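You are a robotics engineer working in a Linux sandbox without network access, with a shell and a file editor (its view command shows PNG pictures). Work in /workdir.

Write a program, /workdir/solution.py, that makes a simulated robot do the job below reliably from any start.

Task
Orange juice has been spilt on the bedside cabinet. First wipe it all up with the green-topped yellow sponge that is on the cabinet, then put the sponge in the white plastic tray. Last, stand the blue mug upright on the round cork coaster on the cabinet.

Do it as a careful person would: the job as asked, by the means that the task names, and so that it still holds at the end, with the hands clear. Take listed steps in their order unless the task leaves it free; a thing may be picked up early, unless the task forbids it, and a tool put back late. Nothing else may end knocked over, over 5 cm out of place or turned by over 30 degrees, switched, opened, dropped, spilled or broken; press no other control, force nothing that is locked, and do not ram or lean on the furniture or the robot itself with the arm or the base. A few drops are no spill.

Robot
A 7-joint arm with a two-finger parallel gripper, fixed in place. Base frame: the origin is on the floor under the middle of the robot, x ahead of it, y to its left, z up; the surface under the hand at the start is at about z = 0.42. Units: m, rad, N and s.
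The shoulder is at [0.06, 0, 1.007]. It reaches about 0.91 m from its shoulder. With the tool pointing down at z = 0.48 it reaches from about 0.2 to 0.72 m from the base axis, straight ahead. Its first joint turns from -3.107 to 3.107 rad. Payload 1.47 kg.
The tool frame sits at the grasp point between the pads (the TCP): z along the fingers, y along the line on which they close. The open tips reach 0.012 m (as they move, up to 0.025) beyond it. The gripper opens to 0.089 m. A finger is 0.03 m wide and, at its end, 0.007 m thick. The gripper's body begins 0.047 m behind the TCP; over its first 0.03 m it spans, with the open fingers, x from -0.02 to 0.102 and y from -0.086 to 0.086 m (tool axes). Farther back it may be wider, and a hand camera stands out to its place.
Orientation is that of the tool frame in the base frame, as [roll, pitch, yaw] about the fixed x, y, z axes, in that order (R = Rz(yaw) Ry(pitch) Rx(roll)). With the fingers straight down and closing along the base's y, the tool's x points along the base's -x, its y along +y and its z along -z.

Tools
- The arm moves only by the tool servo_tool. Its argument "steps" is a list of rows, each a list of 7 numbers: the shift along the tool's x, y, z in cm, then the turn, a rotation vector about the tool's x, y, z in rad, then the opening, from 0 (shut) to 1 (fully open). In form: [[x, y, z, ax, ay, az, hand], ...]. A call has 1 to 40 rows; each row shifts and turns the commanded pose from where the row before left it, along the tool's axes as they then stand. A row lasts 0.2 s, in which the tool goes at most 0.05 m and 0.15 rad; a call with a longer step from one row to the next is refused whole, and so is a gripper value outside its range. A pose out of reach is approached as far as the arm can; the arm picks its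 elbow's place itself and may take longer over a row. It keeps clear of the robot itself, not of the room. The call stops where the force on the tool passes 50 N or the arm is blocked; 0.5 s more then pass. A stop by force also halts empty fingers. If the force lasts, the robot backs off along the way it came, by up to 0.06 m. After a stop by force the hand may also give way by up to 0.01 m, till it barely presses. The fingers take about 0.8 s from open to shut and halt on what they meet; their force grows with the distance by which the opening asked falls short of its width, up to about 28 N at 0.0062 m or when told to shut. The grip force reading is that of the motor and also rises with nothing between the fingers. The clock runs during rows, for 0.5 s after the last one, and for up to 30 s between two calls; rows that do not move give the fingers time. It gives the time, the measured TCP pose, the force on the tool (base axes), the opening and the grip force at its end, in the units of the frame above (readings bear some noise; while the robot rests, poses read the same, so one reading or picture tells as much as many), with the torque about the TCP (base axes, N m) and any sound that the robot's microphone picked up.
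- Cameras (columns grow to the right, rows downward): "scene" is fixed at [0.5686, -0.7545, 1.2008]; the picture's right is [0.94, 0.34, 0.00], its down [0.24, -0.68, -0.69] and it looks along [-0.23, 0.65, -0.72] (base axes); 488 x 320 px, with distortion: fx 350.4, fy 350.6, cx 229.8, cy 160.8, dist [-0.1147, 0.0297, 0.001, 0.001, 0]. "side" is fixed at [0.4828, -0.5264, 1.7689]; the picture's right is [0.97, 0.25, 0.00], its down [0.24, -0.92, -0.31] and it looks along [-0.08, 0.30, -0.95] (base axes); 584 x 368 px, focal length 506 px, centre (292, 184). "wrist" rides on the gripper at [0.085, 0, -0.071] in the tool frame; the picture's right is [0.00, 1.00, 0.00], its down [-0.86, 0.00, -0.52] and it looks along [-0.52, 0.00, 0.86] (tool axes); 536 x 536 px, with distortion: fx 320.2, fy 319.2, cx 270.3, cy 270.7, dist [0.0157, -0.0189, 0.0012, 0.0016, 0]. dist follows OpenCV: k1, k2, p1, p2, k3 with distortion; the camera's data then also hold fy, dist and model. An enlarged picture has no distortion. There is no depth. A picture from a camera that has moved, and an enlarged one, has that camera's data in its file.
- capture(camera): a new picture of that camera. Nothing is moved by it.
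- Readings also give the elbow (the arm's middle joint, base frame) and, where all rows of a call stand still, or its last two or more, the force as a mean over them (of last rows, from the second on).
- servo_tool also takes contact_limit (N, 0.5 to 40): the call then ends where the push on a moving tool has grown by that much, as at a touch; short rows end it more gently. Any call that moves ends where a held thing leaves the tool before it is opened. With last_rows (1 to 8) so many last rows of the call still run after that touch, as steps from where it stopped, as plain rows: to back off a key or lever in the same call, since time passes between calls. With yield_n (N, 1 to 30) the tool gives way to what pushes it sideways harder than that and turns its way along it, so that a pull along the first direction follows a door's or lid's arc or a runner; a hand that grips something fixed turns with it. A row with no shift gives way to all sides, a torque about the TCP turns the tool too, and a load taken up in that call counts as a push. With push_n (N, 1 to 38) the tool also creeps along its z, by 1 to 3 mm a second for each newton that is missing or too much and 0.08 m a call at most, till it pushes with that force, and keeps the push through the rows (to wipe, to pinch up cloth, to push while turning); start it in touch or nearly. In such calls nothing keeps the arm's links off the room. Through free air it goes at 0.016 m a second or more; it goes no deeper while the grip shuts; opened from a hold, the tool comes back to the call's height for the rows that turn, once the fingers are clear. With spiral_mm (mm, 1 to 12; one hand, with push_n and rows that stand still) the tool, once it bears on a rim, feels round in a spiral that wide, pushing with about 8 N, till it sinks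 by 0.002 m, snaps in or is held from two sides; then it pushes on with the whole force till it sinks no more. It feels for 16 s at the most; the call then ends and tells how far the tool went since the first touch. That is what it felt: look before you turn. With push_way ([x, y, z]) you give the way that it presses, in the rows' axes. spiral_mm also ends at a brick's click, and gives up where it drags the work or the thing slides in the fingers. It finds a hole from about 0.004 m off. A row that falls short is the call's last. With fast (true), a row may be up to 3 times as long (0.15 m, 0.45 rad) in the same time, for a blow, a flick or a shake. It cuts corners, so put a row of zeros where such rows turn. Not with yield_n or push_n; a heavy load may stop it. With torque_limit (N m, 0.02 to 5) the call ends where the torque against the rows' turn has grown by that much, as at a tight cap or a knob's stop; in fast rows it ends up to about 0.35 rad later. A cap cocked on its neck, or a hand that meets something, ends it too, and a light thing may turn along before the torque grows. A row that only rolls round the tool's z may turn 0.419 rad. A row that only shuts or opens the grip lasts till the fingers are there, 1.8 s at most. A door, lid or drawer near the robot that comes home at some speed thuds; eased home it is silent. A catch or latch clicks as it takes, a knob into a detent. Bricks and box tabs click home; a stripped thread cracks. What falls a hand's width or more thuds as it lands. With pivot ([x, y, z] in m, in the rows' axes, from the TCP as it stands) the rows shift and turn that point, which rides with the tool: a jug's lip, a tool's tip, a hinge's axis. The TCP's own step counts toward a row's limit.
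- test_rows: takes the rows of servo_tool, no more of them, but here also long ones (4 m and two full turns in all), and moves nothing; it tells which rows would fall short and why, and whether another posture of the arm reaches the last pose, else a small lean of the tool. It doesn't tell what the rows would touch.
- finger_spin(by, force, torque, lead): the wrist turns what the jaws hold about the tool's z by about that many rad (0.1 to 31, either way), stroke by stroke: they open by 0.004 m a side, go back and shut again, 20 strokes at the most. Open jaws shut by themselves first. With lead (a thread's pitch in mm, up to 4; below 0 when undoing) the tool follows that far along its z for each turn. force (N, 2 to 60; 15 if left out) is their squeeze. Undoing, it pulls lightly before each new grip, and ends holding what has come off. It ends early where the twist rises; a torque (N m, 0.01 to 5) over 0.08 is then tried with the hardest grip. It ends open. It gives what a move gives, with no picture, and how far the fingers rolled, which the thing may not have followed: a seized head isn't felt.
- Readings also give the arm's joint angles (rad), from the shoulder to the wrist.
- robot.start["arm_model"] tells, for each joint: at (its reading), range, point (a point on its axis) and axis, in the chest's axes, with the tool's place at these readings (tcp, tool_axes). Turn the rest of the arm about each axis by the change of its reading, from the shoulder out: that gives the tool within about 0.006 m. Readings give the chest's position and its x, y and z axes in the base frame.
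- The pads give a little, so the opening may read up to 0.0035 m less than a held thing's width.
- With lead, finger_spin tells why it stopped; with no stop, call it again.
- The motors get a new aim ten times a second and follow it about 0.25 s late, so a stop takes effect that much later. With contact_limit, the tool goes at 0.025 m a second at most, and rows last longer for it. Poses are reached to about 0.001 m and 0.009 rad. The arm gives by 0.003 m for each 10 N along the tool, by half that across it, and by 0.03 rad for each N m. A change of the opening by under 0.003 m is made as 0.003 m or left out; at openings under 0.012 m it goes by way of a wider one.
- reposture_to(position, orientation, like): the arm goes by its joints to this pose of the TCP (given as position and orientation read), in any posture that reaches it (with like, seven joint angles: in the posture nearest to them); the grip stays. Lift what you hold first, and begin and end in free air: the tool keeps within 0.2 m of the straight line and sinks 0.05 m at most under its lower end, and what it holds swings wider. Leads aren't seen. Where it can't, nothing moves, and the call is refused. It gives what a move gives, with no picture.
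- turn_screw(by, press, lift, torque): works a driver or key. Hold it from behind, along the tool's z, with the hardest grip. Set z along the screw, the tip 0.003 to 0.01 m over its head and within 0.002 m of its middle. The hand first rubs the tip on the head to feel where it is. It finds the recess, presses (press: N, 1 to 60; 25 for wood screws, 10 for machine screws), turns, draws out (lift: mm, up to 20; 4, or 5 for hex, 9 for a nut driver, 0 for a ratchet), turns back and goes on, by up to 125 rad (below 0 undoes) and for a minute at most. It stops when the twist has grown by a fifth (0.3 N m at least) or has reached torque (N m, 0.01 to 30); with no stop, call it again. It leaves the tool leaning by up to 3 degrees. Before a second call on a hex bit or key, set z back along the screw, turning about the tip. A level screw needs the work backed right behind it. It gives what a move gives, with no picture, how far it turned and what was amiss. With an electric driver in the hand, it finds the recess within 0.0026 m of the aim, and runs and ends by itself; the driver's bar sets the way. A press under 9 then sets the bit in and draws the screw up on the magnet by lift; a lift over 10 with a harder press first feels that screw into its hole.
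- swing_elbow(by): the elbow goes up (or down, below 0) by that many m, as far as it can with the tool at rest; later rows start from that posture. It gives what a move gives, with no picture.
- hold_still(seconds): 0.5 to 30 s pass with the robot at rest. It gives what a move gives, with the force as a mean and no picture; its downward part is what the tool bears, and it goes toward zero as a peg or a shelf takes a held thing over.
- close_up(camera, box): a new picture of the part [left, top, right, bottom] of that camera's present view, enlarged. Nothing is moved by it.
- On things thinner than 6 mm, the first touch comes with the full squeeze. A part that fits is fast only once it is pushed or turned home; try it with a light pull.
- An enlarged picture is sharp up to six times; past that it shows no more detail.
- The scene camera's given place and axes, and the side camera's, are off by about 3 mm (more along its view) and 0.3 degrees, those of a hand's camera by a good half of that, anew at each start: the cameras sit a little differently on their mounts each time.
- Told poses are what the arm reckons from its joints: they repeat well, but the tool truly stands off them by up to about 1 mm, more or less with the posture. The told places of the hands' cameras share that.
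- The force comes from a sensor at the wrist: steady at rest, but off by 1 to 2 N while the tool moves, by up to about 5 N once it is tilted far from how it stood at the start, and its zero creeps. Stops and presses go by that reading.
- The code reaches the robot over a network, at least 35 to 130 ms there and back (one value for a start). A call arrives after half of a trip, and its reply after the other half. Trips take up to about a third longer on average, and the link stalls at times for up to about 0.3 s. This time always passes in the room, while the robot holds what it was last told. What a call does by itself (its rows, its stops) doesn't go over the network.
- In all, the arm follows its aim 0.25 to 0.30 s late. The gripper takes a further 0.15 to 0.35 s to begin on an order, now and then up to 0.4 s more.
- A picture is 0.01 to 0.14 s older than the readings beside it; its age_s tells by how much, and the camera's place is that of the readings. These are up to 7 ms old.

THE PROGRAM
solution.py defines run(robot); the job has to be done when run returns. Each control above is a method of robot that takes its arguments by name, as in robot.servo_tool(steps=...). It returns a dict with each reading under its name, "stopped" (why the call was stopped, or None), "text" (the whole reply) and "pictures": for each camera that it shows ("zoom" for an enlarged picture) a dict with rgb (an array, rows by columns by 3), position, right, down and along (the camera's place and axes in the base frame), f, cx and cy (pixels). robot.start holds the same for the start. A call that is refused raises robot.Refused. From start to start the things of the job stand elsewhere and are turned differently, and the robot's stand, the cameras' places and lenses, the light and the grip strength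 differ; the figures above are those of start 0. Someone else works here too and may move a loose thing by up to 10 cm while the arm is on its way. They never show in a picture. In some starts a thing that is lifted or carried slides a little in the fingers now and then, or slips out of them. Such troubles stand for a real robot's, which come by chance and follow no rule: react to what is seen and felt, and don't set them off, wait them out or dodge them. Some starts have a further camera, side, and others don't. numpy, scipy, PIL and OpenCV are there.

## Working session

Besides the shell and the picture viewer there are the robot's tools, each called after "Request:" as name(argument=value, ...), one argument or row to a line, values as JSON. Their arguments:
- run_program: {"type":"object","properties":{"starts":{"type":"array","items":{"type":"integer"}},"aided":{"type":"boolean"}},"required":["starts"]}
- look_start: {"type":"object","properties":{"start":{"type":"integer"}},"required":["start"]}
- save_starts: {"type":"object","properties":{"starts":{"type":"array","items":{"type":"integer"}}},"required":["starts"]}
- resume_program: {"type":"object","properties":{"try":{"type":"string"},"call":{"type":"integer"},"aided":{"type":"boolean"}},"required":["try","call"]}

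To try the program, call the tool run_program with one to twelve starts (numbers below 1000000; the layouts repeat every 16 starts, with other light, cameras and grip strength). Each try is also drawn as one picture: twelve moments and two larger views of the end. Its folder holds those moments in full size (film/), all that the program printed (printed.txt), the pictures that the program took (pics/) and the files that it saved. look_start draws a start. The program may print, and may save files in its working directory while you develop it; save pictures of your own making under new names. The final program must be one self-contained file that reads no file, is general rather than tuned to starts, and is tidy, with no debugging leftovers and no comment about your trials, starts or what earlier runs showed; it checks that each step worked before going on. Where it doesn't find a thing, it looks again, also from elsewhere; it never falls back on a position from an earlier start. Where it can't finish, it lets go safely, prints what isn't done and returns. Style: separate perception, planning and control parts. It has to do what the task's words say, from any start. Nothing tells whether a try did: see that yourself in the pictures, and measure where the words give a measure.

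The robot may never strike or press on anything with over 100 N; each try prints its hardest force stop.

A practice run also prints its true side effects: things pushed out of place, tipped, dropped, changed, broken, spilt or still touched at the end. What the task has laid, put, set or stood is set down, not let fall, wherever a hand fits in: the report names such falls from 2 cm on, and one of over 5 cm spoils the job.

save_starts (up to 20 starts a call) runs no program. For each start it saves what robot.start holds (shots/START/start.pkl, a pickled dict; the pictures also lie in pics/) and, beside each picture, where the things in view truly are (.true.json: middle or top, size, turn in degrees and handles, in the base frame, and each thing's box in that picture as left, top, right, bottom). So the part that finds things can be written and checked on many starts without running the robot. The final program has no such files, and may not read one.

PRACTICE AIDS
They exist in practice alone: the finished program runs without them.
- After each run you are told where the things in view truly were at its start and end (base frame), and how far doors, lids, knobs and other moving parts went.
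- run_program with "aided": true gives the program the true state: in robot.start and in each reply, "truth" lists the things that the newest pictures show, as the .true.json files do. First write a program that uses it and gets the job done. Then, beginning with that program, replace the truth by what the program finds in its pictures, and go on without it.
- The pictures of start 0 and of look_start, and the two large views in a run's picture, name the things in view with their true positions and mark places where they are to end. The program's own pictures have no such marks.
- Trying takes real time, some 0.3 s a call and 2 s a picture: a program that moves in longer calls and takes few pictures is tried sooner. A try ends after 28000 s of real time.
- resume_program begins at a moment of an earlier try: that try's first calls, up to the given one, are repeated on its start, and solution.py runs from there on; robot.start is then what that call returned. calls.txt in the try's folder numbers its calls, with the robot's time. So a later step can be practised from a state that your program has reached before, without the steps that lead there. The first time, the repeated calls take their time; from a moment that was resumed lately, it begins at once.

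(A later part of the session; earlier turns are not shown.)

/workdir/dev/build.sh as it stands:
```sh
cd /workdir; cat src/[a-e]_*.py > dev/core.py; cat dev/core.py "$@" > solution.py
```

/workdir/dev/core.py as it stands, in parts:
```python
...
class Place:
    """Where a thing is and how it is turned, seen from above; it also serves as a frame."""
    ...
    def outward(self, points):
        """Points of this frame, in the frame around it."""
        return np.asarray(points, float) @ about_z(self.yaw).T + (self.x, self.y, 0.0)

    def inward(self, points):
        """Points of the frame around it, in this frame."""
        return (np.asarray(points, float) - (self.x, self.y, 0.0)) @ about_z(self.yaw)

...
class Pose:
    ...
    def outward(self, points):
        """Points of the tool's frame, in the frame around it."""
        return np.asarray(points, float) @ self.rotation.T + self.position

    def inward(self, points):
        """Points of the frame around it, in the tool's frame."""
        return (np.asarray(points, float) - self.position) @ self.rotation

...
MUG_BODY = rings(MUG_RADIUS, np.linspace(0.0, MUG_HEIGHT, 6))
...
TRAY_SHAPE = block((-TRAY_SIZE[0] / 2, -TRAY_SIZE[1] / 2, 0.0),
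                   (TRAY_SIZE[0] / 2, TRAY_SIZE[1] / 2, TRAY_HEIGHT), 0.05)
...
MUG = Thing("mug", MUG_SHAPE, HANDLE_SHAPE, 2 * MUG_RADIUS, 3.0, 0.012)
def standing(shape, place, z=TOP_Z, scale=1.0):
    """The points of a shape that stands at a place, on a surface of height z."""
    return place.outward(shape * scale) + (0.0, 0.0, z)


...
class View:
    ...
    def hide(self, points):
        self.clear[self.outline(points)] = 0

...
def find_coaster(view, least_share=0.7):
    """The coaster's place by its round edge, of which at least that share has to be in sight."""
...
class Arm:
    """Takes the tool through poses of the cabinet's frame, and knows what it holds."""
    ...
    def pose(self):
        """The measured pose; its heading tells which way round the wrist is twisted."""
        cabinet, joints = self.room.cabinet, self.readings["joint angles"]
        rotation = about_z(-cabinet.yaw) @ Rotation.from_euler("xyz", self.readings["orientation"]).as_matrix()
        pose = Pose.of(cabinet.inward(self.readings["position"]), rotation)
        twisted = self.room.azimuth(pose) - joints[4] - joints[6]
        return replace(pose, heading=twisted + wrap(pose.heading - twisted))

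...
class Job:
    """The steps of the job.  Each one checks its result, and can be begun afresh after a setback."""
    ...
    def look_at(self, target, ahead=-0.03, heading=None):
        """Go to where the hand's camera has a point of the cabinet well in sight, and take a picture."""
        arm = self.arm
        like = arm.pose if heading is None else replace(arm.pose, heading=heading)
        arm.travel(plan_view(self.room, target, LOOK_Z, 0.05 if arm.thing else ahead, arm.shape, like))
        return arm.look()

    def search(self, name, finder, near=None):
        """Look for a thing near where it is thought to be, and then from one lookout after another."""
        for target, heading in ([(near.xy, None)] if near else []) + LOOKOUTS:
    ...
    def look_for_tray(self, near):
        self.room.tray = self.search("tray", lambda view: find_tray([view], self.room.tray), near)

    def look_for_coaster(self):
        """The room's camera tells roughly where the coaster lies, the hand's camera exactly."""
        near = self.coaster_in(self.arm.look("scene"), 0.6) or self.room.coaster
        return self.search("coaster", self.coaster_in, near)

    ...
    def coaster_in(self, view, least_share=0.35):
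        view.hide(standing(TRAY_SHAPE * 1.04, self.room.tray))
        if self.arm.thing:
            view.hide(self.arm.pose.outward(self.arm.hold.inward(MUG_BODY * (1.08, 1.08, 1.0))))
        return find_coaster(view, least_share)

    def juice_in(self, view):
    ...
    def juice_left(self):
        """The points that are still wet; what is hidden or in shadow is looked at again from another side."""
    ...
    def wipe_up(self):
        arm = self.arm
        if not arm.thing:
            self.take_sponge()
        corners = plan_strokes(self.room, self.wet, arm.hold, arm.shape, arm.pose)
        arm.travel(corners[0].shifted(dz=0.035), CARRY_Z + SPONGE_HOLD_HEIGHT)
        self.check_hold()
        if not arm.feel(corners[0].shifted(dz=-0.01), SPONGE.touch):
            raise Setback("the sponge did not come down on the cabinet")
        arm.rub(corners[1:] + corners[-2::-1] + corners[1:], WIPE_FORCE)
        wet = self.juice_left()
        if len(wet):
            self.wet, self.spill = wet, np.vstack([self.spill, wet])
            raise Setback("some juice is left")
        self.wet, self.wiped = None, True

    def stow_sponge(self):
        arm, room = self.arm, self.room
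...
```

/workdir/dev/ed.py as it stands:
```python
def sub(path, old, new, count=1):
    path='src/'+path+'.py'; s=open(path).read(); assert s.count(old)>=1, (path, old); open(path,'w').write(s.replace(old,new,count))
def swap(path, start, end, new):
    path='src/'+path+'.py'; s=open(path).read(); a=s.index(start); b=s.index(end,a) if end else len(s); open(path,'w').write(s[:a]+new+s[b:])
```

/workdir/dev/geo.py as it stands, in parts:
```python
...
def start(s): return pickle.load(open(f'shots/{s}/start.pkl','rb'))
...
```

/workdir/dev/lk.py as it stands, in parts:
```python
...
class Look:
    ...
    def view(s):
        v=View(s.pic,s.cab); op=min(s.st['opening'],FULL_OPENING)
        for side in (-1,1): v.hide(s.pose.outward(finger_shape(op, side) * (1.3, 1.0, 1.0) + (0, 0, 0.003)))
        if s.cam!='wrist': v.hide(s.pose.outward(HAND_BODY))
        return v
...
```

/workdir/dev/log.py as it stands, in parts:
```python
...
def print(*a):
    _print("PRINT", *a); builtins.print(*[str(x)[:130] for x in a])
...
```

```bash
cd /workdir && cat src/c_plan.py
```

```text
# ======================================================================================
# Planning: holds, strokes and routes that keep clear of the room
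# ======================================================================================

FAR = 3.0
# Obstacles are boxes, each from its low corner to its high one.
FURNITURE = np.array([
    [(0.201, -FAR, 0.0), (FAR, FAR, FAR)],  # wall
    [(0.185, -0.14, 0.49), (FAR, 0.105, 0.605)],  # switch panel
    [(0.186, 0.335, 0.0), (FAR, FAR, FAR)],  # headboard, which bulges in three steps
    [(0.174, 0.335, 0.56), (FAR, FAR, FAR)],
    [(0.165, 0.335, 0.63), (FAR, FAR, FAR)],
    [(-FAR, 0.412, 0.0), (FAR, FAR, 0.667)],  # bed
    [(-FAR, -FAR, 0.0), (-0.203, -0.2, 0.662)],  # sofa
    [(0.0, -0.36, 0.0), (0.19, -0.2, 0.5)],  # telephone
])
MUG_BOX = np.array([[(-0.04, -0.04, 0.0), (0.078, 0.04, TOP_Z + MUG_HEIGHT)]])
# In the base frame: the plate that bears the arm, with the margin that the arm keeps from it.
MOUNTING_PLATE = np.array([[(-0.17, -0.22, 0.68), (0.17, 0.22, 0.76)]])

# In the tool's frame: the room that the hand's body takes on its way in, and that the fingers sweep as they shut.
PALM_BOXES = np.array([[(-0.022, -0.086, -FAR), (0.022, 0.086, -0.047)], [(0.0, -0.02, -FAR), (0.102, 0.02, -0.052)],
                       [(-0.057, -0.02, -FAR), (0.0, 0.02, -0.083)]])
FINGER_BOXES = np.array([[(-0.015, low, -0.047), (0.015, low + 0.021, 0.015)] for low in (-0.06, 0.039)])

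SHOULDER = (0.06, 0.0, 1.007)
UPPER_ARM, FOREARM, FOREARM_CRANK = 0.298, 0.351, 0.22
WRIST_BEHIND, WRIST_ASIDE = 0.247, 0.076
TWIST_LIMIT, SWIVEL_LIMIT = 2.9, 0.4
# The wrist's housing about the tool's axis, with room for it to swivel either way.
WRIST_SHAPE = np.vstack([(rings(0.045, (-0.078, -0.01, 0.055), 8) + (WRIST_ASIDE, 0.0, 0.0))
                         @ Rotation.from_rotvec((0.0, swivel, 0.0)).as_matrix()
                         for swivel in (-SWIVEL_LIMIT, SWIVEL_LIMIT)])
# Where the tool leans far, the housing may come to lie on any side.
WRIST_RING = np.roll(rings(WRIST_ASIDE + 0.045, (-0.06, 0.04), 16), -1, axis=1)
STEEP = 0.8

SPONGE_HOLD_HEIGHT, SPONGE_HOLD_OPENING = 0.035, 0.042
# Holds with which the mug is easily taken anew: when it stands, and when it lies with its mouth along x.
UPRIGHT_HOLDS = [Pose(0.0, 0.0, 0.06, turn) for turn in (0.0, math.pi)]
LYING_HOLDS = [Pose(0.03, 0.0, 0.045, math.pi, 0.8)]
LANE_SPACING, STROKE_OVERRUN = 0.02, 0.025
NO_ROOM = 3.0


def tray_walls():
    x, y, z = TRAY_SIZE[0] / 2, TRAY_SIZE[1] / 2, TOP_Z + TRAY_HEIGHT
    return np.array([[(-x, -y, 0), (TRAY_WALL - x, y, z)], [(x - TRAY_WALL, -y, 0), (x, y, z)],
                     [(-x, -y, 0), (x, TRAY_WALL - y, z)], [(-x, y - TRAY_WALL, 0), (x, y, z)]])


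TRAY_WALLS = tray_walls()


def box_distance(points, boxes):
    """The least distance from the points to the boxes; below 0 inside one."""
    outside = np.maximum(boxes[:, :1] - points, points - boxes[:, 1:])
    return float((np.linalg.norm(np.maximum(outside, 0), axis=-1) + np.minimum(outside.max(-1), 0)).min())


def crowding(clearance, wanted=0.025):
    """A cost that is 0 with the wanted clearance, 1 at a touch, and rises steeply past that."""
    return max(0.0, 1 - clearance / wanted) ** 2 + max(0.0, -clearance) * 500


def between(start, goal, stride, turn):
    """The poses on the straight way from start to goal, the goal included."""
    first, change = np.array(astuple(start)), np.subtract(astuple(goal), astuple(start))
    count = max(1, math.ceil(np.linalg.norm(change[:3]) / stride), math.ceil(np.linalg.norm(change[3:]) / turn))
    return [Pose(*(first + change * (i + 1) / count)) for i in range(count)]


def through(poses, stride, turn):
    """The poses on the way from the first of these poses through all the others."""
    return [pose for start, goal in zip(poses, poses[1:]) for pose in between(start, goal, stride, turn)]


def shifts_up_to(most):
    return [np.zeros(2)] + [most * share * unit(angle) for share in (0.25, 0.5, 0.75, 1.0) for angle in TURNS[::6]]


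class Room:
    """The cabinet's surroundings, the arm's reach in them and where things were last seen."""

    def __init__(self, cabinet):
        self.cabinet = cabinet
        self.shoulder = cabinet.inward(SHOULDER)
        self.tray = self.coaster = self.sponge = self.mug = None

    def in_tray(self, place):
        return bool(np.all(np.abs(self.tray.inward((place.x, place.y, 0.0))[:2]) < np.array(TRAY_SIZE) / 2 - TRAY_WALL))

    def floor(self, place):
        """The height of the surface under a thing at this place."""
        if self.in_tray(place):
            return TOP_Z + TRAY_FLOOR
        on_coaster = self.coaster is not None and place.distance(self.coaster) < COASTER_RADIUS
        return TOP_Z + COASTER_HEIGHT * on_coaster

    def azimuth(self, pose):
        return math.atan2(pose.y - self.shoulder[1], pose.x - self.shoulder[0])

    def twist(self, pose):
        return wrap(pose.heading - self.azimuth(pose))

    def unwound(self, pose):
        """The same pose, with the heading counted so that the wrist is twisted by at most half a turn."""
        return replace(pose, heading=self.azimuth(pose) + self.twist(pose))

    def wrist(self, pose):
        """Where the wrist sits on the tool's axis, and its axes: towards the shoulder, along the tool and sideways."""
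        along = pose.rotation[:, 2]
        origin = pose.position - WRIST_BEHIND * along
        back = self.shoulder - origin - (self.shoulder - origin) @ along * along
        back /= np.linalg.norm(back)
        return origin, np.array([back, along, np.cross(along, back)])

    def span(self, pose):
        """The way from the shoulder to the forearm's end."""
        origin, axes = self.wrist(pose)
        return origin + WRIST_ASIDE * axes[0] - self.shoulder

    def reaches(self, pose):
        return np.linalg.norm(self.span(pose)) < UPPER_ARM + FOREARM - 0.01 and abs(self.twist(pose)) < TWIST_LIMIT

    def strain(self, pose):
        """A cost for a wrist that is bent far backwards, as it is when the hand leans towards the robot close to it."""
        span, along = self.span(pose), pose.rotation[:, 2]
        length, level = np.linalg.norm(span), np.linalg.norm(span[:2])
        cosine = (FOREARM ** 2 + length ** 2 - UPPER_ARM ** 2) / (2 * FOREARM * length)
        forearm_pitch = math.atan2(-span[2], level) + math.acos(min(cosine, 1.0)) + FOREARM_CRANK
        tool_pitch = math.atan2(-along[2], along[:2] @ span[:2] / level)
        return (max(0.0, forearm_pitch - tool_pitch - 0.45) / 0.3) ** 2

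    def gap(self, points):
        """How far the points are from the nearest obstacle."""
        gaps = [box_distance(points, FURNITURE), box_distance(self.cabinet.outward(points), MOUNTING_PLATE)]
        loose = ((self.tray, TRAY_WALLS), (self.mug, MUG_BOX))
        return min(gaps + [box_distance(place.inward(points), boxes) for place, boxes in loose if place])

    def clearance(self, pose, shape):
        """How far the wrist and a shape that rides on the tool are from the nearest obstacle."""
        origin, axes = self.wrist(pose)
        housing = WRIST_SHAPE if -pose.rotation[2, 2] > STEEP else WRIST_RING
        return self.gap(np.vstack([pose.outward(shape), origin + housing @ axes]))

    def cost(self, pose, shape):
        """How awkward a pose is; from NO_ROOM on it is out of the question."""
        if not self.reaches(pose):
            return 1000.0
        clearance = min(self.clearance(pose, shape), pose.outward(HAND_BODY)[:, 2].min() - TOP_Z)
        return crowding(clearance) + self.strain(pose) + 0.5 * max(0.0, abs(self.twist(pose)) - 2.6)

    def eased(self, pose, shape, most):
        """The pose, shifted sideways by no more than most to gain clearance and be in reach."""
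        return pose.shifted(*min(shifts_up_to(most), key=lambda shift: self.cost(pose.shifted(*shift), shape)
                                 + 0.05 * math.hypot(*shift) / most))


def plan_route(room, start, goal, shape, height):
    """Waypoints to the goal by way of at least that height; the hand turns in the open, over the cabinet's middle."""
    goal = room.unwound(goal)
    z = max(start.z, goal.z, height)
    up, over = (room.eased(pose.at(z), shape, 0.04) if z > pose.z + 0.005 else pose for pose in (start, goal))
    options = [[up, over, goal]] if abs(goal.heading - start.heading) < 0.3 and abs(goal.y - start.y) < 0.12 else []
    for x, limit in itertools.product((0.0, -0.04, 0.04, -0.07), (0.26, 0.2, 0.1)):
        first, last = (replace(pose, x=x, y=float(np.clip(pose.y, -limit, limit))) for pose in (up, over))
        options.append([up, first, last, over, goal])

    def cost(option):
        poses = through([start, *option], 0.025, 0.2)
        costs = [crowding(room.clearance(pose, shape), 0.04) + 0.3 * room.strain(pose) for pose in poses]
        return np.mean(sorted(costs)[-4:]) + 0.002 * len(poses)

    return min(options, key=cost)


def plan_lift(room, start, top, shape):
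    """Waypoints up to the height of top that take a load away from the cabinet's edges as it rises."""
    clear = start.shifted(dz=0.02)

    def cost(goal):
        margin = np.min(np.array(CABINET_SIZE) / 2 - np.abs(goal.position[:2]))
        return crowding(margin, 0.13) + np.mean([room.cost(pose, shape) for pose in between(clear, goal, 0.02, 0.1)])

    return clear, min((top.shifted(*shift) for shift in shifts_up_to(0.1)), key=cost)


def plan_view(room, target, z, ahead, shape, like):
    """A pose at height z from which the hand's camera has the target so far ahead of the fingers."""
    options = [room.unwound(Pose(*(np.asarray(target) - ahead * unit(heading)), z, heading, lean))
               for heading in like.heading + TURNS[::6] for lean in (0.0, -0.25, 0.25)]

    def cost(pose):
        return room.cost(pose, shape) + abs(pose.lean) + 0.03 * abs(pose.heading - like.heading)

    return room.eased(min(options, key=cost), shape, 0.08)


def plan_sponge_hold(room, sponge, wet):
    """A hold across the sponge's width that also suits wiping the wet points, and the opening to go in with."""
    corners = [] if wet is None else list(itertools.product(*zip(wet.min(0), wet.max(0))))
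    closed, z, options = hand_shape(SPONGE_HOLD_OPENING), TOP_Z + SPONGE_HOLD_HEIGHT, []
    for lean in (0.0, -0.15, 0.15, -0.3, 0.3, -0.4):
        wiping = min(max((room.cost(Pose(x, y, z, turn, lean), closed) for x, y in corners), default=0.0)
                     for turn in TURNS[::9])
        for opening, turn, roll, aside in itertools.product((FULL_OPENING, 0.08, 0.072), (0.0, math.pi),
                                                            (0.0, -0.12, 0.12, -0.24, 0.24), (0.0, -0.004, 0.004)):
            hold = Pose(0.0, aside, SPONGE_HOLD_HEIGHT, turn, lean, roll)
            pose, slack = hold.on(sponge, room.floor(sponge)), (opening - SPONGE_SIZE[1]) / 2 - abs(aside)
            taking = room.cost(pose, hand_shape(opening))
            slant = abs(lean) + 2 * abs(roll) + 0.01 * abs(room.twist(pose))
            options.append((taking + min(wiping, 2.0) + crowding(slack, 0.012) + slant, taking, hold, opening))
    _, taking, hold, opening = min(options, key=lambda option: option[0])
    if taking > NO_ROOM:
        raise Setback("there is no room to take the sponge")
    return hold, opening


def plan_strokes(room, wet, hold, shape, like):
    """The corners of a zigzag of overlapping strokes that takes the sponge lengthwise over all the wet points."""

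    def allowed(place):
        pose, sole = hold.on(place, TOP_Z), standing(SPONGE_SHAPE, place)[:, :2]
        if room.coaster is not None and np.linalg.norm(sole - room.coaster.xy, axis=1).min() < COASTER_RADIUS + 0.008:
            return False
        return on_cabinet(place.xy, -0.02) and room.reaches(pose) and room.clearance(pose, shape) > 0.01

    def lay_out(yaw):
        axes = np.array([unit(yaw), unit(yaw + math.pi / 2)])
        along, across = axes @ wet.T
        corners, cover = [], np.zeros(len(wet))
        for lane in np.linspace(across.min(), across.max(), math.ceil(np.ptp(across) / LANE_SPACING) + 1):
            under = np.abs(across - lane) < 0.025
            if not under.any():
                continue
            stops = np.arange(along[under].min() - STROKE_OVERRUN, along[under].max() + STROKE_OVERRUN + 0.005, 0.006)
            places = [Place(*((stop, lane) @ axes), yaw) for stop in stops]
            free = blobs(np.array([[allowed(place) for place in places]]), 4)
            if free:
                first, last = np.flatnonzero(free[0])[[0, -1]]
                corners += [places[first], places[last]][::-1 if len(corners) % 4 else 1]
                cover += under * np.clip(np.minimum(along - stops[first], stops[last] - along) / 0.04 + 1, 0, 1)
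        poses = [room.unwound(hold.on(place, TOP_Z)) for place in corners]
        if not poses:
            return -math.inf, poses
        joins = min(room.clearance(pose, shape) for pose in through(poses, 0.02, 0.1))
        covered = np.minimum(cover, 1).mean() + 0.1 * np.minimum(cover, 2).mean()
        return covered - 0.02 * crowding(joins) - 0.002 * abs(poses[0].heading - like.heading), poses

    poses = max((lay_out(yaw) for yaw in TURNS[::9]), key=lambda option: option[0])[1]
    if not poses:
        raise Setback("there is no room to wipe")
    return poses


def plan_mug_spot(room, coaster):
    """Where the mug is to stand: on the coaster's middle, or as near to it as the furniture allows."""
    return min((Place(*(coaster.xy + shift)) for shift in shifts_up_to(0.006)),
               key=lambda spot: crowding(room.gap(standing(MUG_BODY, spot)), 0.012) + 10 * spot.distance(coaster))


def plan_landing(room, spot, hold, shape, like, turns=TURNS):
    """The pose at which to set a held thing of that shape down at the spot, and its cost."""
    options = []
    for turn in turns:
        place = replace(spot, yaw=like.heading - hold.heading + turn)
        pose = room.unwound(hold.on(place, room.floor(place)))
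        cost = room.cost(pose, hand_shape(FULL_OPENING)) + crowding(room.gap(standing(shape, place, room.floor(place))))
        options.append((pose, cost + 0.005 * abs(pose.heading - like.heading)))
    return min(options, key=lambda option: option[1])


def plan_free_place(room, thing, hold, retakes):
    """A bare and roomy place beside the tray to set a thing down, where one of these holds can take it anew."""
    hand, options = hand_shape(FULL_OPENING), []
    for x, y, turn in itertools.product(np.arange(-0.12, 0.11, 0.03), np.arange(0.18, 0.31, 0.02), TURNS[::4]):
        place = Place(x, y, turn)
        points = standing(np.vstack([thing.shape, thing.bulges]), place)
        gap = min(room.gap(points), (np.array(CABINET_SIZE) / 2 + 0.01 - np.abs(points[:, :2])).min())
        if room.coaster is not None:
            gap = min(gap, np.linalg.norm(points[:, :2] - room.coaster.xy, axis=1).min() - COASTER_RADIUS + 0.01)
        if gap > 0.0 and not room.in_tray(place):
            setting = room.cost(hold.on(place, TOP_Z), hand)
            retaking = min(NO_ROOM, *(room.cost(retake.on(place, TOP_Z), hand) for retake in retakes))
            options.append((setting + retaking + 2 * crowding(gap, 0.05) + abs(x), setting, place))
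    _, setting, place = min(options, key=lambda option: option[0], default=(0.0, math.inf, None))
    if setting > NO_ROOM:
        raise Setback(f"there is no free place for the {thing.name}")
    return place


def plan_mug_hold(room, mug, spot):
    """A hold round the mug's body, clear of its handle, with which it can best be taken and stood at the spot."""
    shape, options = hand_shape(FULL_OPENING), []
    handle_costs = np.array([crowding(room.gap(standing(HANDLE_SHAPE, replace(spot, yaw=turn)))) for turn in TURNS])
    for lean in np.arange(-4, 7) * 0.1:
        height = 0.06 + 0.025 * abs(lean)
        z = room.floor(spot) + height
        hand_costs = np.array([room.cost(Pose(spot.x, spot.y, z, turn, lean), shape) for turn in TURNS])
        for steps, turn in enumerate(TURNS):
            if abs(math.sin(turn)) < 0.78:
                hold = Pose(0.0, 0.0, height, wrap(turn), lean)
                taking = room.cost(hold.on(mug, room.floor(mug)), shape)
                landing = min((hand_costs + np.roll(handle_costs, steps)).min(), NO_ROOM)
                options.append((taking + landing + 0.5 * lean ** 2 + 0.3 * math.sin(turn) ** 4, taking, hold))
    _, taking, hold = min(options, key=lambda option: option[0])
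    if taking > NO_ROOM:
        raise Setback("there is no room to take the mug")
    return hold


def can_stand_up(hold):
    """Whether the mug can be stood on the cabinet with this hold."""
    return abs(hold.lean) < 1.01 and hold.outward(HAND_BODY)[:, 2].min() > 0.015


def holds_at(turn, lean):
    """The best hold on the mug's body from this direction, and one on its handle where that lies in the hand's way.

    Each comes with its cost, the opening to go in with and the width that is gripped.
    """
    towards_wrist = -math.copysign(1.0, lean) * unit(turn)
    options = []
    for height, short in itertools.product((0.017, 0.03, 0.0475, 0.06, 0.07, 0.078), (0.0, 0.005, 0.01)):
        hold = Pose(*(short * towards_wrist), height, turn, lean)
        gap = min(box_distance(hold.inward(MUG_SHAPE), PALM_BOXES),
                  box_distance(hold.inward(HANDLE_SHAPE), FINGER_BOXES))
        cost = crowding(gap, 0.008) + 30 * short + 8 * abs(height - MUG_MIDDLE[2])
        options.append((cost, hold, FULL_OPENING, MUG.width))
    yield min(options, key=lambda option: option[0])
    if towards_wrist[0] > 0.85 and math.sin(abs(lean)) > 0.6:
        for opening in (0.034, 0.05):
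            cost = 1.0 + 4 * towards_wrist[1] ** 2 + crowding(opening - HANDLE_WIDTH, 0.04)
            yield cost, Pose(0.072, 0.0, 0.056, turn, lean), opening, HANDLE_WIDTH


def plan_righting_hold(room, mug):
    """A hold on the mug, however it has fallen, with the opening to go in with and the width that is gripped.

    Where there is room, it is one with which the mug can be stood up.
    """
    floor, options = room.floor(Place(*mug.outward(MUG_MIDDLE)[:2])), []
    for turn, lean in itertools.product(wrap(TURNS[::2]), np.arange(-21, 26) * 0.1):
        steepness = -mug.compose(Pose(0.0, 0.0, 0.0, turn, lean)).rotation[2, 2]
        for fit, hold, opening, width in holds_at(turn, lean) if steepness > 0.5 else ():
            pose, hand = mug.compose(hold), hand_shape(opening)
            taking = fit + room.cost(pose, hand) + crowding(pose.outward(hand)[:, 2].min() - floor, 0.015)
            detour = 0.5 * lean ** 2 if can_stand_up(hold) else 2.3
            options.append((taking + detour - steepness + 0.01 * abs(room.twist(pose)), taking, (hold, opening, width)))
    _, taking, best = min(options, key=lambda option: option[0])
    if taking > 2 * NO_ROOM:
        raise Setback("there is no room to take the fallen mug")
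    return best


def plan_lying(thing, hold):
    """The held mug and the hold on it, referred to the mug as it is to be laid on its side, with its mouth along x.

    Its handle goes as low as the fingers allow; from there the mug rolls on until the handle lies on the cabinet.
    """
    options = []
    for roll in np.linspace(-0.7, 0.7, 14):
        rotation = Rotation.from_euler("zyx", (math.pi * (hold.lean < 0) - hold.heading, math.pi / 2, roll)).as_matrix()
        lying = Pose.of((0.0, 0.0, MUG_RADIUS) - rotation @ MUG_MIDDLE, rotation)
        lowest = lying.outward(np.vstack([HANDLE_SHAPE, hold.outward(hand_shape(FULL_OPENING))]))[:, 2].min()
        options.append((crowding(lowest, 0.005) + rotation[2, 0] + 0.3 * roll ** 2, lying))
    _, lying = min(options, key=lambda option: option[0])
    _, aside, up = lying.rotation[:, 0]
    shape, travel = lying.outward(MUG_SHAPE), math.copysign(MUG_RADIUS * (math.asin(up) + 0.8), aside)
    return replace(thing, shape=shape, bulges=np.vstack([shape, shape + (0.0, travel, 0.0)])), lying.compose(hold)
```

```bash
cd /workdir && python3 - <<'EOF'
import sys; sys.path.insert(0,'dev')
from ed import *
sub('e_job','''        view.hide(standing(TRAY_SHAPE * 1.04, self.room.tray))
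        if self.arm.thing:
            view.hide(self.arm.pose.outward(self.arm.hold.inward(MUG_BODY * (1.08, 1.08, 1.0))))
        return find_coaster(view, least_share)
''','''        arm = self.arm
        view.hide(standing(TRAY_SHAPE * 1.04, self.room.tray))
        if arm.thing:
            load = arm.hold.inward(MUG_BODY * (1.08, 1.08, 1.0)) if arm.thing is MUG else arm.load * 1.2
            view.hide(arm.pose.outward(load))
        return find_coaster(view, least_share)
''')
sub('e_job','''        wet = self.juice_left()
        if len(wet):
            self.wet, self.spill''','''        wet = self.juice_left()
        if len(wet):  # the tray or the coaster, if it has been moved, can pass for juice
            self.look_for_tray(self.room.tray)
            self.room.coaster = self.look_for_coaster()
            wet = self.juice_left()
        if len(wet):
            self.wet, self.spill''')
EOF
cat dev/log.py; cat > dev/shift.py <<'EOF'

# ---- development: the remembered places of tray and coaster are wrong after the first wiping ----
_rub = Arm.rub
_DONE = []
def _rub2(self, corners, force):
    _rub(self, corners, force)
    if not _DONE:
        _DONE.append(1)
        k = int(abs(self.robot.start["joint angles"][0]) * 1000) % 3
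        room = self.room
        print("TRUE-ish tray", room.tray, "coaster", room.coaster, "case", k)
        if k in (0, 2):
            room.coaster = Place(room.coaster.x + 0.05, room.coaster.y - 0.08)
        if k in (1, 2):
            room.tray = replace(room.tray, x=room.tray.x - 0.02, y=room.tray.y - 0.08)
Arm.rub = _rub2
_jl = Job.juice_left
def _jl2(self):
    wet = _jl(self)
    print("juice_left", len(wet), "tray", self.room.tray, "coaster", self.room.coaster)
    return wet
Job.juice_left = _jl2
EOF
sh dev/build.sh dev/shift.py && python3 -c "import solution"
```

```text
# ---- development logging ----
_run = run
_LOG = []
def _print(*a): _LOG.append(' '.join(str(x) for x in a))
import builtins
def print(*a):
    _print("PRINT", *a); builtins.print(*[str(x)[:130] for x in a])
def _fk(model, q, chest=(0,0,1.007)):
    P=np.array(model['point'],float)+chest; A=np.array(model['axis'],float)
    for i in range(7):
        R=Rotation.from_rotvec(A[i]*(q[i]-model['at'][i])).as_matrix()
        P[i+1:]=(P[i+1:]-P[i])@R.T+P[i]; A[i+1:]=A[i+1:]@R.T
    return P,A
def _wrist_gap(model, q, room):
    P,A=_fk(model,q); a=A[5]; u=A[4]; v=np.cross(a,u)
    pts=np.array([P[5]+a*t+0.045*(math.cos(k)*u+math.sin(k)*v) for t in (-0.078,-0.01,0.055) for k in np.arange(8)*math.pi/4])
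    return room.gap(room.cabinet.inward(pts))
class _Spy:
    def __init__(self, robot):
        self._r = robot; self.start = robot.start; self.Refused = robot.Refused; self.n = 0; self.pics = []; self.seen = {}
        self.note(robot.start)
    def note(self, r):
        for t in r.get("truth") or []:
            c = t.get("centre") or t.get("top")
            if c is None: continue
            o = self.seen.get(t["name"])
            if o is None or np.linalg.norm(np.subtract(o, c)) > 0.004:
                if o is not None:
                    a = _JOB[0].arm; rel = a.pose.inward(a.room.cabinet.inward(c))
                    held = a.thing is not None and a.thing.name == t["name"]
                    _print("      truth" if held else "      MOVED", t["name"], np.round(a.room.cabinet.inward(c), 3).tolist(), t.get("yaw"), "tilt", t.get("tilt"))
                self.seen[t["name"]] = c
    def __getattr__(self, name):
        f = getattr(self._r, name)
        def g(**k):
            import inspect
            st = [x.function for x in inspect.stack()[1:8] if x.function not in ("follow", "run", "g", "persist", "<module>", "<listcomp>")]
            who = "<".join(st[:3])
            try: r = f(**k)
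            except self.Refused as e:
                _print("REFUSED", who, name, str(e)[:200]); raise
            self.n += 1
            if "position" in r:
                a = _JOB[0].arm; old = a.readings; a.readings = r; p = a.pose; a.readings = old
                w = _wrist_gap(self.start["arm_model"], r["joint angles"], a.room)
                _print(f"{self.n} t{r['time']:.0f} {who} n{len(k.get('steps', []))} [{p.x:.3f} {p.y:.3f} {p.z:.3f} h{math.degrees(p.heading):.0f} l{p.lean:.2f}] o{r['opening']:.4f} g{r['grasp_force']:.0f} F{np.round(r['ft_force'], 1).tolist()} J{np.round(r['joint angles'], 1).tolist()} W{w:.3f}", (r["stopped"] or "")[:70])
                if "short" in r["text"] or "sound" in r["text"] or "heard" in r["text"]: _print("     TEXT", " | ".join(l for l in r["text"].split("\n") if "short" in l or "sound" in l or "heard" in l)[:300])
            else:
                a = _JOB[0].arm
                _print(f"{self.n} {who} {k.get('camera')}", "" if a.hold is None else "hold " + str(np.round(astuple(a.hold), 3).tolist()))
                if r.get("pictures"): self.pics.append((self.n, who, r["pictures"], r.get("truth"), {x: y for x, y in a.readings.items() if x not in ("truth", "pictures")}, astuple(a.room.cabinet), None if a.hold is None else astuple(a.hold)))
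            self.note(r)
            return r
        return g
_JOB = []
_init = Job.__init__
def _i(self, robot): _init(self, robot); _JOB[:] = [self]
Job.__init__ = _i
def run(robot):
    import pickle
    spy = _Spy(robot)
    try: _run(spy)
    finally:
        pickle.dump(spy.pics, open("looks.pkl", "wb")); open("log.txt", "w").write("\n".join(_LOG) + "\n")
```

Request:
run_program(
  starts=[0,3,5,10,12,14],
  aided=true,
)

```text
start 0: the program ran to its end; ended at 202 s after 103 calls; force stops 0; side effects: none; picture: runs/033_start0/film.png
truly, at the start (base frame, m): sponge middle [0.53, 0.1, 0.436]; white plastic tray middle [0.5, -0.09, 0.45], turned -90.0 degrees; mug middle [0.398, -0.405, 0.467], turned 13.0 degrees; coaster top [0.635, 0.146, 0.426], turned 97.0 degrees; room light switch middle [0.687, 0.0, 0.553], turned to 7.0 degrees (shut -7.0, open 7.0); sofa light switch middle [0.687, -0.025, 0.553], turned to 7.0 degrees (shut -7.0, open 7.0); bed light switch middle [0.687, -0.051, 0.553], turned to 7.0 degrees (shut -7.0, open 7.0); reading light switch middle [0.687, -0.076, 0.553], turned to -7.0 degrees (shut -7.0, open 7.0); coaster middle [0.635, 0.146, 0.423], turned 97.0 degrees; fan switch middle [0.687, -0.102, 0.553], turned to -7.0 degrees (shut -7.0, open 7.0); checked cloth middle [0.506, -0.096, 0.429], its own corners [[0.418, 0.008, 0.427], [0.409, -0.011, 0.429], [0.461, 0.008, 0.426], [0.453, 0.014, 0.432]], 26% lying open; telephone line plug middle [0.686, -0.134, 0.523], turned -90.0 degrees
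truly, at the end (base frame, m): sponge middle [0.443, -0.089, 0.445]; white plastic tray middle [0.5, -0.09, 0.45], turned -90.0 degrees; mug middle [0.618, 0.155, 0.473], turned 148.0 degrees; coaster top [0.635, 0.146, 0.426], turned 96.0 degrees; room light switch middle [0.687, 0.0, 0.553], turned to 7.0 degrees (shut -7.0, open 7.0); sofa light switch middle [0.687, -0.025, 0.553], turned to 7.0 degrees (shut -7.0, open 7.0); bed light switch middle [0.687, -0.051, 0.553], turned to 7.0 degrees (shut -7.0, open 7.0); coaster middle [0.635, 0.146, 0.423], turned 96.0 degrees; reading light switch middle [0.687, -0.076, 0.553], turned to -7.0 degrees (shut -7.0, open 7.0); fan switch middle [0.687, -0.102, 0.553], turned to -7.0 degrees (shut -7.0, open 7.0); checked cloth middle [0.506, -0.096, 0.429], its own corners [[0.418, 0.009, 0.427], [0.409, -0.011, 0.429], [0.461, 0.008, 0.426], [0.453, 0.014, 0.431]], 26% lying open
truly, parts that move: room light switch turns from -7 (shut) to 7 (open) degrees: 7 at the start, 7 to 7 on the way, 7 at the end; sofa light switch turns from -7 (shut) to 7 (open) degrees: 7 at the start, 7 to 7 on the way, 7 at the end; bed light switch turns from -7 (shut) to 7 (open) degrees: 7 at the start, 7 to 7 on the way, 7 at the end; reading light switch turns from -7 (shut) to 7 (open) degrees: -7 at the start, -7 to -7 on the way, -7 at the end; fan switch turns from -7 (shut) to 7 (open) degrees: -7 at the start, -7 to -7 on the way, -7 at the end; star key slides from 0 (shut) to 2 (open) mm: -0 at the start, -0 to -0 on the way, -0 at the end; four key slides from 0 (shut) to 2 (open) mm: -0 at the start, -0 to -0 on the way, -0 at the end; one key slides from 0 (shut) to 2 (open) mm: -0 at the start, -0 to -0 on the way, -0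 at the end
TRUE-ish tray Place(x=np.float64(0.003), y=np.float64(-0.002), yaw=0.0) coaster Place(x=np.float64(0.13720000000000002), y=np.float64(0.228), yaw=0.0) case 2
juice_left 0 tray Place(x=np.float64(-0.017), y=np.float64(-0.082), yaw=0.0) coaster Place(x=np.float64(0.18720000000000003), y=np.float64(0.14800000000000002), yaw=0.0)
Done: the juice is wiped up, the sponge is in the tray and the mug stands on the coaster.

start 3: the program ran to its end; ended at 254 s after 131 calls; force stops 0; side effects: none; picture: runs/033_start3/film.png
truly, at the start (base frame, m): sponge middle [0.41, 0.552, 0.436]; white plastic tray middle [0.523, 0.396, 0.45], turned -45.0 degrees; mug middle [0.674, 0.097, 0.467], turned -55.0 degrees; coaster top [0.34, 0.674, 0.426], turned 102.0 degrees
truly, at the end (base frame, m): sponge middle [0.518, 0.394, 0.444]; white plastic tray middle [0.523, 0.396, 0.45], turned -45.0 degrees; mug middle [0.342, 0.695, 0.473], turned 86.0 degrees; coaster top [0.34, 0.674, 0.426], turned 102.0 degrees; coaster middle [0.34, 0.674, 0.423], turned 102.0 degrees; room light switch middle [0.592, 0.592, 0.553], turned to 7.0 degrees (shut -7.0, open 7.0); sofa light switch middle [0.61, 0.574, 0.553], turned to 7.0 degrees (shut -7.0, open 7.0); bed light switch middle [0.628, 0.556, 0.553], turned to 7.0 degrees (shut -7.0, open 7.0); reading light switch middle [0.646, 0.538, 0.553], turned to -7.0 degrees (shut -7.0, open 7.0); fan switch middle [0.664, 0.52, 0.553], turned to -7.0 degrees (shut -7.0, open 7.0); checked cloth middle [0.531, 0.397, 0.429], its own corners [[0.395, 0.407, 0.427], [0.402, 0.387, 0.428], [0.426, 0.438, 0.426], [0.416, 0.436, 0.432]], 26% lying open
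truly, parts that move: room light switch turns from -7 (shut) to 7 (open) degrees: 7 at the start, 7 to 7 on the way, 7 at the end; sofa light switch turns from -7 (shut) to 7 (open) degrees: 7 at the start, 7 to 7 on the way, 7 at the end; bed light switch turns from -7 (shut) to 7 (open) degrees: 7 at the start, 7 to 7 on the way, 7 at the end; reading light switch turns from -7 (shut) to 7 (open) degrees: -7 at the start, -7 to -7 on the way, -7 at the end; fan switch turns from -7 (shut) to 7 (open) degrees: -7 at the start, -7 to -7 on the way, -7 at the end; lower bedside drawer slides from 0 (shut) to 260 (open) mm: 0 at the start, 0 to 0 on the way, 0 at the end; four key slides from 0 (shut) to 2 (open) mm: -0 at the start, -0 to -0 on the way, -0 at the end; one key slides from 0 (shut) to 2 (open) mm: -0 at the start, -0 to -0 on the way, -0 at the end
TRUE-ish tray Place(x=np.float64(0.003), y=np.float64(-0.005), yaw=0.0) coaster Place(x=np.float64(0.07120000000000001), y=np.float64(0.31880000000000003), yaw=0.0) case 0
juice_left 200 tray Place(x=np.float64(0.003), y=np.float64(-0.005), yaw=0.0) coaster Place(x=np.float64(0.12120000000000002), y=np.float64(0.2388), yaw=0.0)
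juice_left 0 tray Place(x=np.float64(0.003), y=np.float64(-0.008), yaw=0.0) coaster Place(x=np.float64(0.07120000000000001), y=np.float64(0.32080000000000003), yaw=0.0)
Done: the juice is wiped up, the sponge is in the tray and the mug stands on the coaster.

start 5: the program ran to its end; ended at 251 s after 128 calls; force stops 0; side effects: none; picture: runs/033_start5/film.png
truly, at the start (base frame, m): sponge middle [0.43, 0.1, 0.436]; white plastic tray middle [0.4, -0.09, 0.45], turned -90.0 degrees; mug middle [0.277, -0.383, 0.467], turned -9.0 degrees; coaster top [0.437, 0.221, 0.426], turned -86.0 degrees; room light switch middle [0.587, 0.0, 0.553], turned to 7.0 degrees (shut -7.0, open 7.0); sofa light switch middle [0.587, -0.026, 0.553], turned to 7.0 degrees (shut -7.0, open 7.0); bed light switch middle [0.587, -0.051, 0.553], turned to 7.0 degrees (shut -7.0, open 7.0); reading light switch middle [0.587, -0.077, 0.553], turned to -7.0 degrees (shut -7.0, open 7.0); fan switch middle [0.587, -0.102, 0.553], turned to -7.0 degrees (shut -7.0, open 7.0); coaster middle [0.437, 0.221, 0.423], turned -86.0 degrees; telephone line plug middle [0.586, -0.134, 0.523], turned -90.0 degrees; checked cloth middle [0.406, -0.096, 0.429], its own corners [[0.318, 0.008, 0.427], [0.309, -0.011, 0.429], [0.361, 0.008, 0.426], [0.353, 0.014, 0.432]], 26% lying open; telephone line cord middle [0.555, -0.217, 0.435]
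truly, at the end (base frame, m): sponge middle [0.401, -0.086, 0.444]; white plastic tray middle [0.4, -0.09, 0.45], turned -90.0 degrees; mug middle [0.456, 0.216, 0.473], turned -18.0 degrees; coaster top [0.437, 0.221, 0.426], turned -86.0 degrees; room light switch middle [0.587, 0.0, 0.553], turned to 7.0 degrees (shut -7.0, open 7.0); coaster middle [0.437, 0.221, 0.423], turned -86.0 degrees; sofa light switch middle [0.587, -0.026, 0.553], turned to 7.0 degrees (shut -7.0, open 7.0); bed light switch middle [0.587, -0.051, 0.553], turned to 7.0 degrees (shut -7.0, open 7.0); reading light switch middle [0.587, -0.077, 0.553], turned to -7.0 degrees (shut -7.0, open 7.0); fan switch middle [0.587, -0.102, 0.553], turned to -7.0 degrees (shut -7.0, open 7.0); checked cloth middle [0.406, -0.096, 0.429], its own corners [[0.318, 0.008, 0.427], [0.309, -0.011, 0.428], [0.361, 0.008, 0.426], [0.353, 0.014, 0.431]], 26% lying open
truly, parts that move: room light switch turns from -7 (shut) to 7 (open) degrees: 7 at the start, 7 to 7 on the way, 7 at the end; sofa light switch turns from -7 (shut) to 7 (open) degrees: 7 at the start, 7 to 7 on the way, 7 at the end; bed light switch turns from -7 (shut) to 7 (open) degrees: 7 at the start, 7 to 7 on the way, 7 at the end; reading light switch turns from -7 (shut) to 7 (open) degrees: -7 at the start, -7 to -7 on the way, -7 at the end; fan switch turns from -7 (shut) to 7 (open) degrees: -7 at the start, -7 to -7 on the way, -7 at the end; lower bedside drawer slides from 0 (shut) to 260 (open) mm: 0 at the start, 0 to 0 on the way, 0 at the end; zero key slides from 0 (shut) to 2 (open) mm: -0 at the start, -0 to -0 on the way, -0 at the end; hash key slides from 0 (shut) to 2 (open) mm: -0 at the start, -0 to -0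 on the way, -0 at the end
TRUE-ish tray Place(x=np.float64(0.002), y=np.float64(-0.007), yaw=0.0) coaster Place(x=np.float64(0.0408), y=np.float64(0.29919999999999997), yaw=0.0) case 2
juice_left 1435 tray Place(x=np.float64(-0.018000000000000002), y=np.float64(-0.08700000000000001), yaw=0.0) coaster Place(x=np.float64(0.0908), y=np.float64(0.21919999999999995), yaw=0.0)
juice_left 0 tray Place(x=np.float64(0.00551101322724634), y=np.float64(-0.07489568200033352), yaw=0.05235987755982988) coaster Place(x=np.float64(0.0408), y=np.float64(0.3), yaw=0.0)
Done: the juice is wiped up, the sponge is in the tray and the mug stands on the coaster.

start 10: the program ran to its end; ended at 525 s after 260 calls; force stops 0; side effects: none; picture: runs/033_start10/film.png
truly, at the start (base frame, m): sponge middle [0.528, 0.099, 0.436]; white plastic tray middle [0.45, -0.09, 0.45], turned -90.0 degrees; mug middle [0.309, -0.424, 0.467], turned -1.0 degrees; coaster top [0.509, 0.209, 0.426], turned 0.0 degrees; coaster middle [0.509, 0.209, 0.423], turned 0.0 degrees
truly, at the end (base frame, m): sponge middle [0.446, -0.087, 0.444]; white plastic tray middle [0.45, -0.09, 0.45], turned -90.0 degrees; mug middle [0.492, 0.204, 0.473], turned -163.0 degrees; coaster top [0.509, 0.209, 0.426], turned 0.0 degrees; coaster middle [0.509, 0.209, 0.423], turned 0.0 degrees; room light switch middle [0.637, 0.0, 0.553], turned to 7.0 degrees (shut -7.0, open 7.0); sofa light switch middle [0.637, -0.026, 0.553], turned to 7.0 degrees (shut -7.0, open 7.0); bed light switch middle [0.637, -0.051, 0.553], turned to 7.0 degrees (shut -7.0, open 7.0); reading light switch middle [0.637, -0.077, 0.553], turned to -7.0 degrees (shut -7.0, open 7.0); fan switch middle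 [0.637, -0.102, 0.553], turned to -7.0 degrees (shut -7.0, open 7.0); telephone line plug middle [0.636, -0.134, 0.523], turned -90.0 degrees; checked cloth middle [0.456, -0.096, 0.429], its own corners [[0.368, 0.008, 0.427], [0.359, -0.011, 0.429], [0.411, 0.008, 0.426], [0.403, 0.014, 0.432]], 26% lying open
truly, parts that move: room light switch turns from -7 (shut) to 7 (open) degrees: 7 at the start, 7 to 7 on the way, 7 at the end; sofa light switch turns from -7 (shut) to 7 (open) degrees: 7 at the start, 7 to 7 on the way, 7 at the end; bed light switch turns from -7 (shut) to 7 (open) degrees: 7 at the start, 7 to 7 on the way, 7 at the end; reading light switch turns from -7 (shut) to 7 (open) degrees: -7 at the start, -7 to -7 on the way, -7 at the end; fan switch turns from -7 (shut) to 7 (open) degrees: -7 at the start, -7 to -7 on the way, -7 at the end; seven key slides from 0 (shut) to 2 (open) mm: -0 at the start, -0 to -0 on the way, -0 at the end; four key slides from 0 (shut) to 2 (open) mm: -0 at the start, -0 to -0 on the way, -0 at the end; star key slides from 0 (shut) to 2 (open) mm: -0 at the start, -0 to -0 on the way, -0 at the end
TRUE-ish tray Place(x=np.float64(0.003), y=np.float64(-0.005), yaw=0.0) coaster Place(x=np.float64(0.059199999999999996), y=np.float64(0.28880000000000006), yaw=0.0) case 2
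juice_left 97 tray Place(x=np.float64(-0.017), y=np.float64(-0.085), yaw=0.0) coaster Place(x=np.float64(0.10919999999999999), y=np.float64(0.20880000000000004), yaw=0.0)
juice_left 0 tray Place(x=np.float64(-0.001895301509892499), y=np.float64(-0.007998172481057293), yaw=0.03490658503988659) coaster Place(x=np.float64(0.059199999999999996), y=np.float64(0.28800000000000003), yaw=0.0)
Setback: the arm stopped in row 13: the held thing left the tool; the commanded pose is now the measured one
Done: the juice is wiped up, the sponge is in the tray and the mug stands on the coaster.

start 12: the program ran to its end; ended at 229 s after 107 calls; force stops 0; side effects: none; picture: runs/033_start12/film.png
truly, at the start (base frame, m): sponge middle [0.505, 0.148, 0.436]; white plastic tray middle [0.5, -0.09, 0.45], turned -90.0 degrees; mug middle [0.355, -0.411, 0.467], turned 176.0 degrees; coaster top [0.63, 0.195, 0.426], turned 128.0 degrees; coiled handset cord middle [0.464, -0.297, 0.43]; star key middle [0.523, -0.363, 0.45], slid to -0.0 (shut 0.0, open 0.002); checked cloth middle [0.506, -0.096, 0.429], its own corners [[0.418, 0.008, 0.427], [0.409, -0.011, 0.429], [0.461, 0.008, 0.426], [0.453, 0.014, 0.432]], 26% lying open; seven key middle [0.539, -0.362, 0.451], slid to -0.0 (shut 0.0, open 0.002); zero key middle [0.524, -0.381, 0.45], slid to -0.0 (shut 0.0, open 0.002); telephone handset middle [0.588, -0.313, 0.466], turned -88.0 degrees; eight key middle [0.539, -0.38, 0.451], slid to -0.0 (shut 0.0, open 0.002); four key middle [0.554, -0.362, 0.453], slid to -0.0 (shut 0.0, open 0.002); hash key middle [0.524, -0.398, 0.45], slid to -0.0 (shut 0.0, open 0.002); five key middle [0.555, -0.38, 0.453], slid to -0.0 (shut 0.0, open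 0.002); nine key middle [0.54, -0.398, 0.451], slid to -0.0 (shut 0.0, open 0.002); one key middle [0.57, -0.361, 0.455], slid to -0.0 (shut 0.0, open 0.002)
truly, at the end (base frame, m): sponge middle [0.435, -0.088, 0.445]; white plastic tray middle [0.5, -0.09, 0.45], turned -90.0 degrees; mug middle [0.638, 0.204, 0.473], turned 36.0 degrees; coaster top [0.63, 0.195, 0.426], turned 128.0 degrees; room light switch middle [0.687, 0.0, 0.553], turned to 7.0 degrees (shut -7.0, open 7.0); sofa light switch middle [0.687, -0.026, 0.553], turned to 7.0 degrees (shut -7.0, open 7.0); bed light switch middle [0.687, -0.051, 0.553], turned to 7.0 degrees (shut -7.0, open 7.0); reading light switch middle [0.687, -0.077, 0.553], turned to -7.0 degrees (shut -7.0, open 7.0); fan switch middle [0.687, -0.102, 0.553], turned to -7.0 degrees (shut -7.0, open 7.0); coaster middle [0.63, 0.195, 0.423], turned 128.0 degrees; checked cloth middle [0.506, -0.096, 0.429], its own corners [[0.418, 0.009, 0.427], [0.409, -0.011, 0.429], [0.461, 0.008, 0.426], [0.453, 0.014, 0.431]], 26% lying open; telephone line cord middle [0.655, -0.217, 0.435]
truly, parts that move: star key slides from 0 (shut) to 2 (open) mm: -0 at the start, -0 to -0 on the way, -0 at the end; seven key slides from 0 (shut) to 2 (open) mm: -0 at the start, -0 to -0 on the way, -0 at the end; zero key slides from 0 (shut) to 2 (open) mm: -0 at the start, -0 to -0 on the way, -0 at the end; eight key slides from 0 (shut) to 2 (open) mm: -0 at the start, -0 to -0 on the way, -0 at the end; four key slides from 0 (shut) to 2 (open) mm: -0 at the start, -0 to -0 on the way, -0 at the end; hash key slides from 0 (shut) to 2 (open) mm: -0 at the start, -0 to -0 on the way, -0 at the end; five key slides from 0 (shut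) to 2 (open) mm: -0 at the start, -0 to -0 on the way, -0 at the end; nine key slides from 0 (shut) to 2 (open) mm: -0 at the start, -0 to -0 on the way, -0 at the end
TRUE-ish tray Place(x=np.float64(0.003), y=np.float64(-0.002), yaw=0.0) coaster Place(x=np.float64(0.1312), y=np.float64(0.27680000000000005), yaw=0.0) case 2
juice_left 0 tray Place(x=np.float64(-0.017), y=np.float64(-0.082), yaw=0.0) coaster Place(x=np.float64(0.18120000000000003), y=np.float64(0.19680000000000003), yaw=0.0)
Done: the juice is wiped up, the sponge is in the tray and the mug stands on the coaster.

start 14: the program ran to its end; ended at 215 s after 109 calls; force stops 0; side effects: none; picture: runs/033_start14/film.png
truly, at the start (base frame, m): sponge middle [0.48, 0.1, 0.436]; white plastic tray middle [0.45, -0.09, 0.45], turned -90.0 degrees; mug middle [0.32, -0.398, 0.467], turned -90.0 degrees; coaster top [0.482, 0.234, 0.426], turned -38.0 degrees; fan switch middle [0.637, -0.102, 0.553], turned to -7.0 degrees (shut -7.0, open 7.0); reading light switch middle [0.637, -0.077, 0.553], turned to -7.0 degrees (shut -7.0, open 7.0); bed light switch middle [0.637, -0.051, 0.553], turned to 7.0 degrees (shut -7.0, open 7.0); checked cloth middle [0.456, -0.096, 0.429], its own corners [[0.368, 0.008, 0.427], [0.359, -0.011, 0.429], [0.411, 0.008, 0.426], [0.403, 0.014, 0.432]], 26% lying open; sofa light switch middle [0.637, -0.026, 0.553], turned to 7.0 degrees (shut -7.0, open 7.0); telephone line plug middle [0.636, -0.134, 0.523], turned -90.0 degrees; room light switch middle [0.637, 0.0, 0.553], turned to 7.0 degrees (shut -7.0, open 7.0); coiled handset cord middle [0.414, -0.297, 0.43]; telephone handset middle [0.538, -0.313, 0.466], turned -88.0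 degrees; telephone line cord middle [0.605, -0.217, 0.435]; star key middle [0.473, -0.363, 0.45], slid to -0.0 (shut 0.0, open 0.002); seven key middle [0.489, -0.362, 0.451], slid to -0.0 (shut 0.0, open 0.002)
truly, at the end (base frame, m): sponge middle [0.444, -0.089, 0.444]; white plastic tray middle [0.45, -0.09, 0.45], turned -90.0 degrees; mug middle [0.478, 0.218, 0.473], turned -104.0 degrees; coaster top [0.482, 0.234, 0.426], turned -38.0 degrees; coaster middle [0.482, 0.234, 0.423], turned -38.0 degrees; room light switch middle [0.637, 0.0, 0.553], turned to 7.0 degrees (shut -7.0, open 7.0); sofa light switch middle [0.637, -0.026, 0.553], turned to 7.0 degrees (shut -7.0, open 7.0); bed light switch middle [0.637, -0.051, 0.553], turned to 7.0 degrees (shut -7.0, open 7.0); reading light switch middle [0.637, -0.077, 0.553], turned to -7.0 degrees (shut -7.0, open 7.0); fan switch middle [0.637, -0.102, 0.553], turned to -7.0 degrees (shut -7.0, open 7.0); checked cloth middle [0.457, -0.096, 0.429], its own corners [[0.368, 0.008, 0.427], [0.359, -0.011, 0.428], [0.411, 0.008, 0.426], [0.403, 0.014, 0.432]], 26% lying open
truly, parts that move: fan switch turns from -7 (shut) to 7 (open) degrees: -7 at the start, -7 to -7 on the way, -7 at the end; reading light switch turns from -7 (shut) to 7 (open) degrees: -7 at the start, -7 to -7 on the way, -7 at the end; bed light switch turns from -7 (shut) to 7 (open) degrees: 7 at the start, 7 to 7 on the way, 7 at the end; sofa light switch turns from -7 (shut) to 7 (open) degrees: 7 at the start, 7 to 7 on the way, 7 at the end; room light switch turns from -7 (shut) to 7 (open) degrees: 7 at the start, 7 to 7 on the way, 7 at the end; star key slides from 0 (shut) to 2 (open) mm: -0 at the start, -0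 to -0 on the way, -0 at the end; seven key slides from 0 (shut) to 2 (open) mm: -0 at the start, -0 to -0 on the way, -0 at the end; four key slides from 0 (shut) to 2 (open) mm: -0 at the start, -0 to -0 on the way, -0 at the end
TRUE-ish tray Place(x=np.float64(0.0029471858661573236), y=np.float64(-0.0019480996952189757), yaw=0.017453292519943295) coaster Place(x=np.float64(0.0328), y=np.float64(0.316), yaw=0.0) case 2
juice_left 0 tray Place(x=np.float64(-0.017052814133842676), y=np.float64(-0.08194809969521898), yaw=0.017453292519943295) coaster Place(x=np.float64(0.08280000000000001), y=np.float64(0.236), yaw=0.0)
Done: the juice is wiped up, the sponge is in the tray and the mug stands on the coaster.
```

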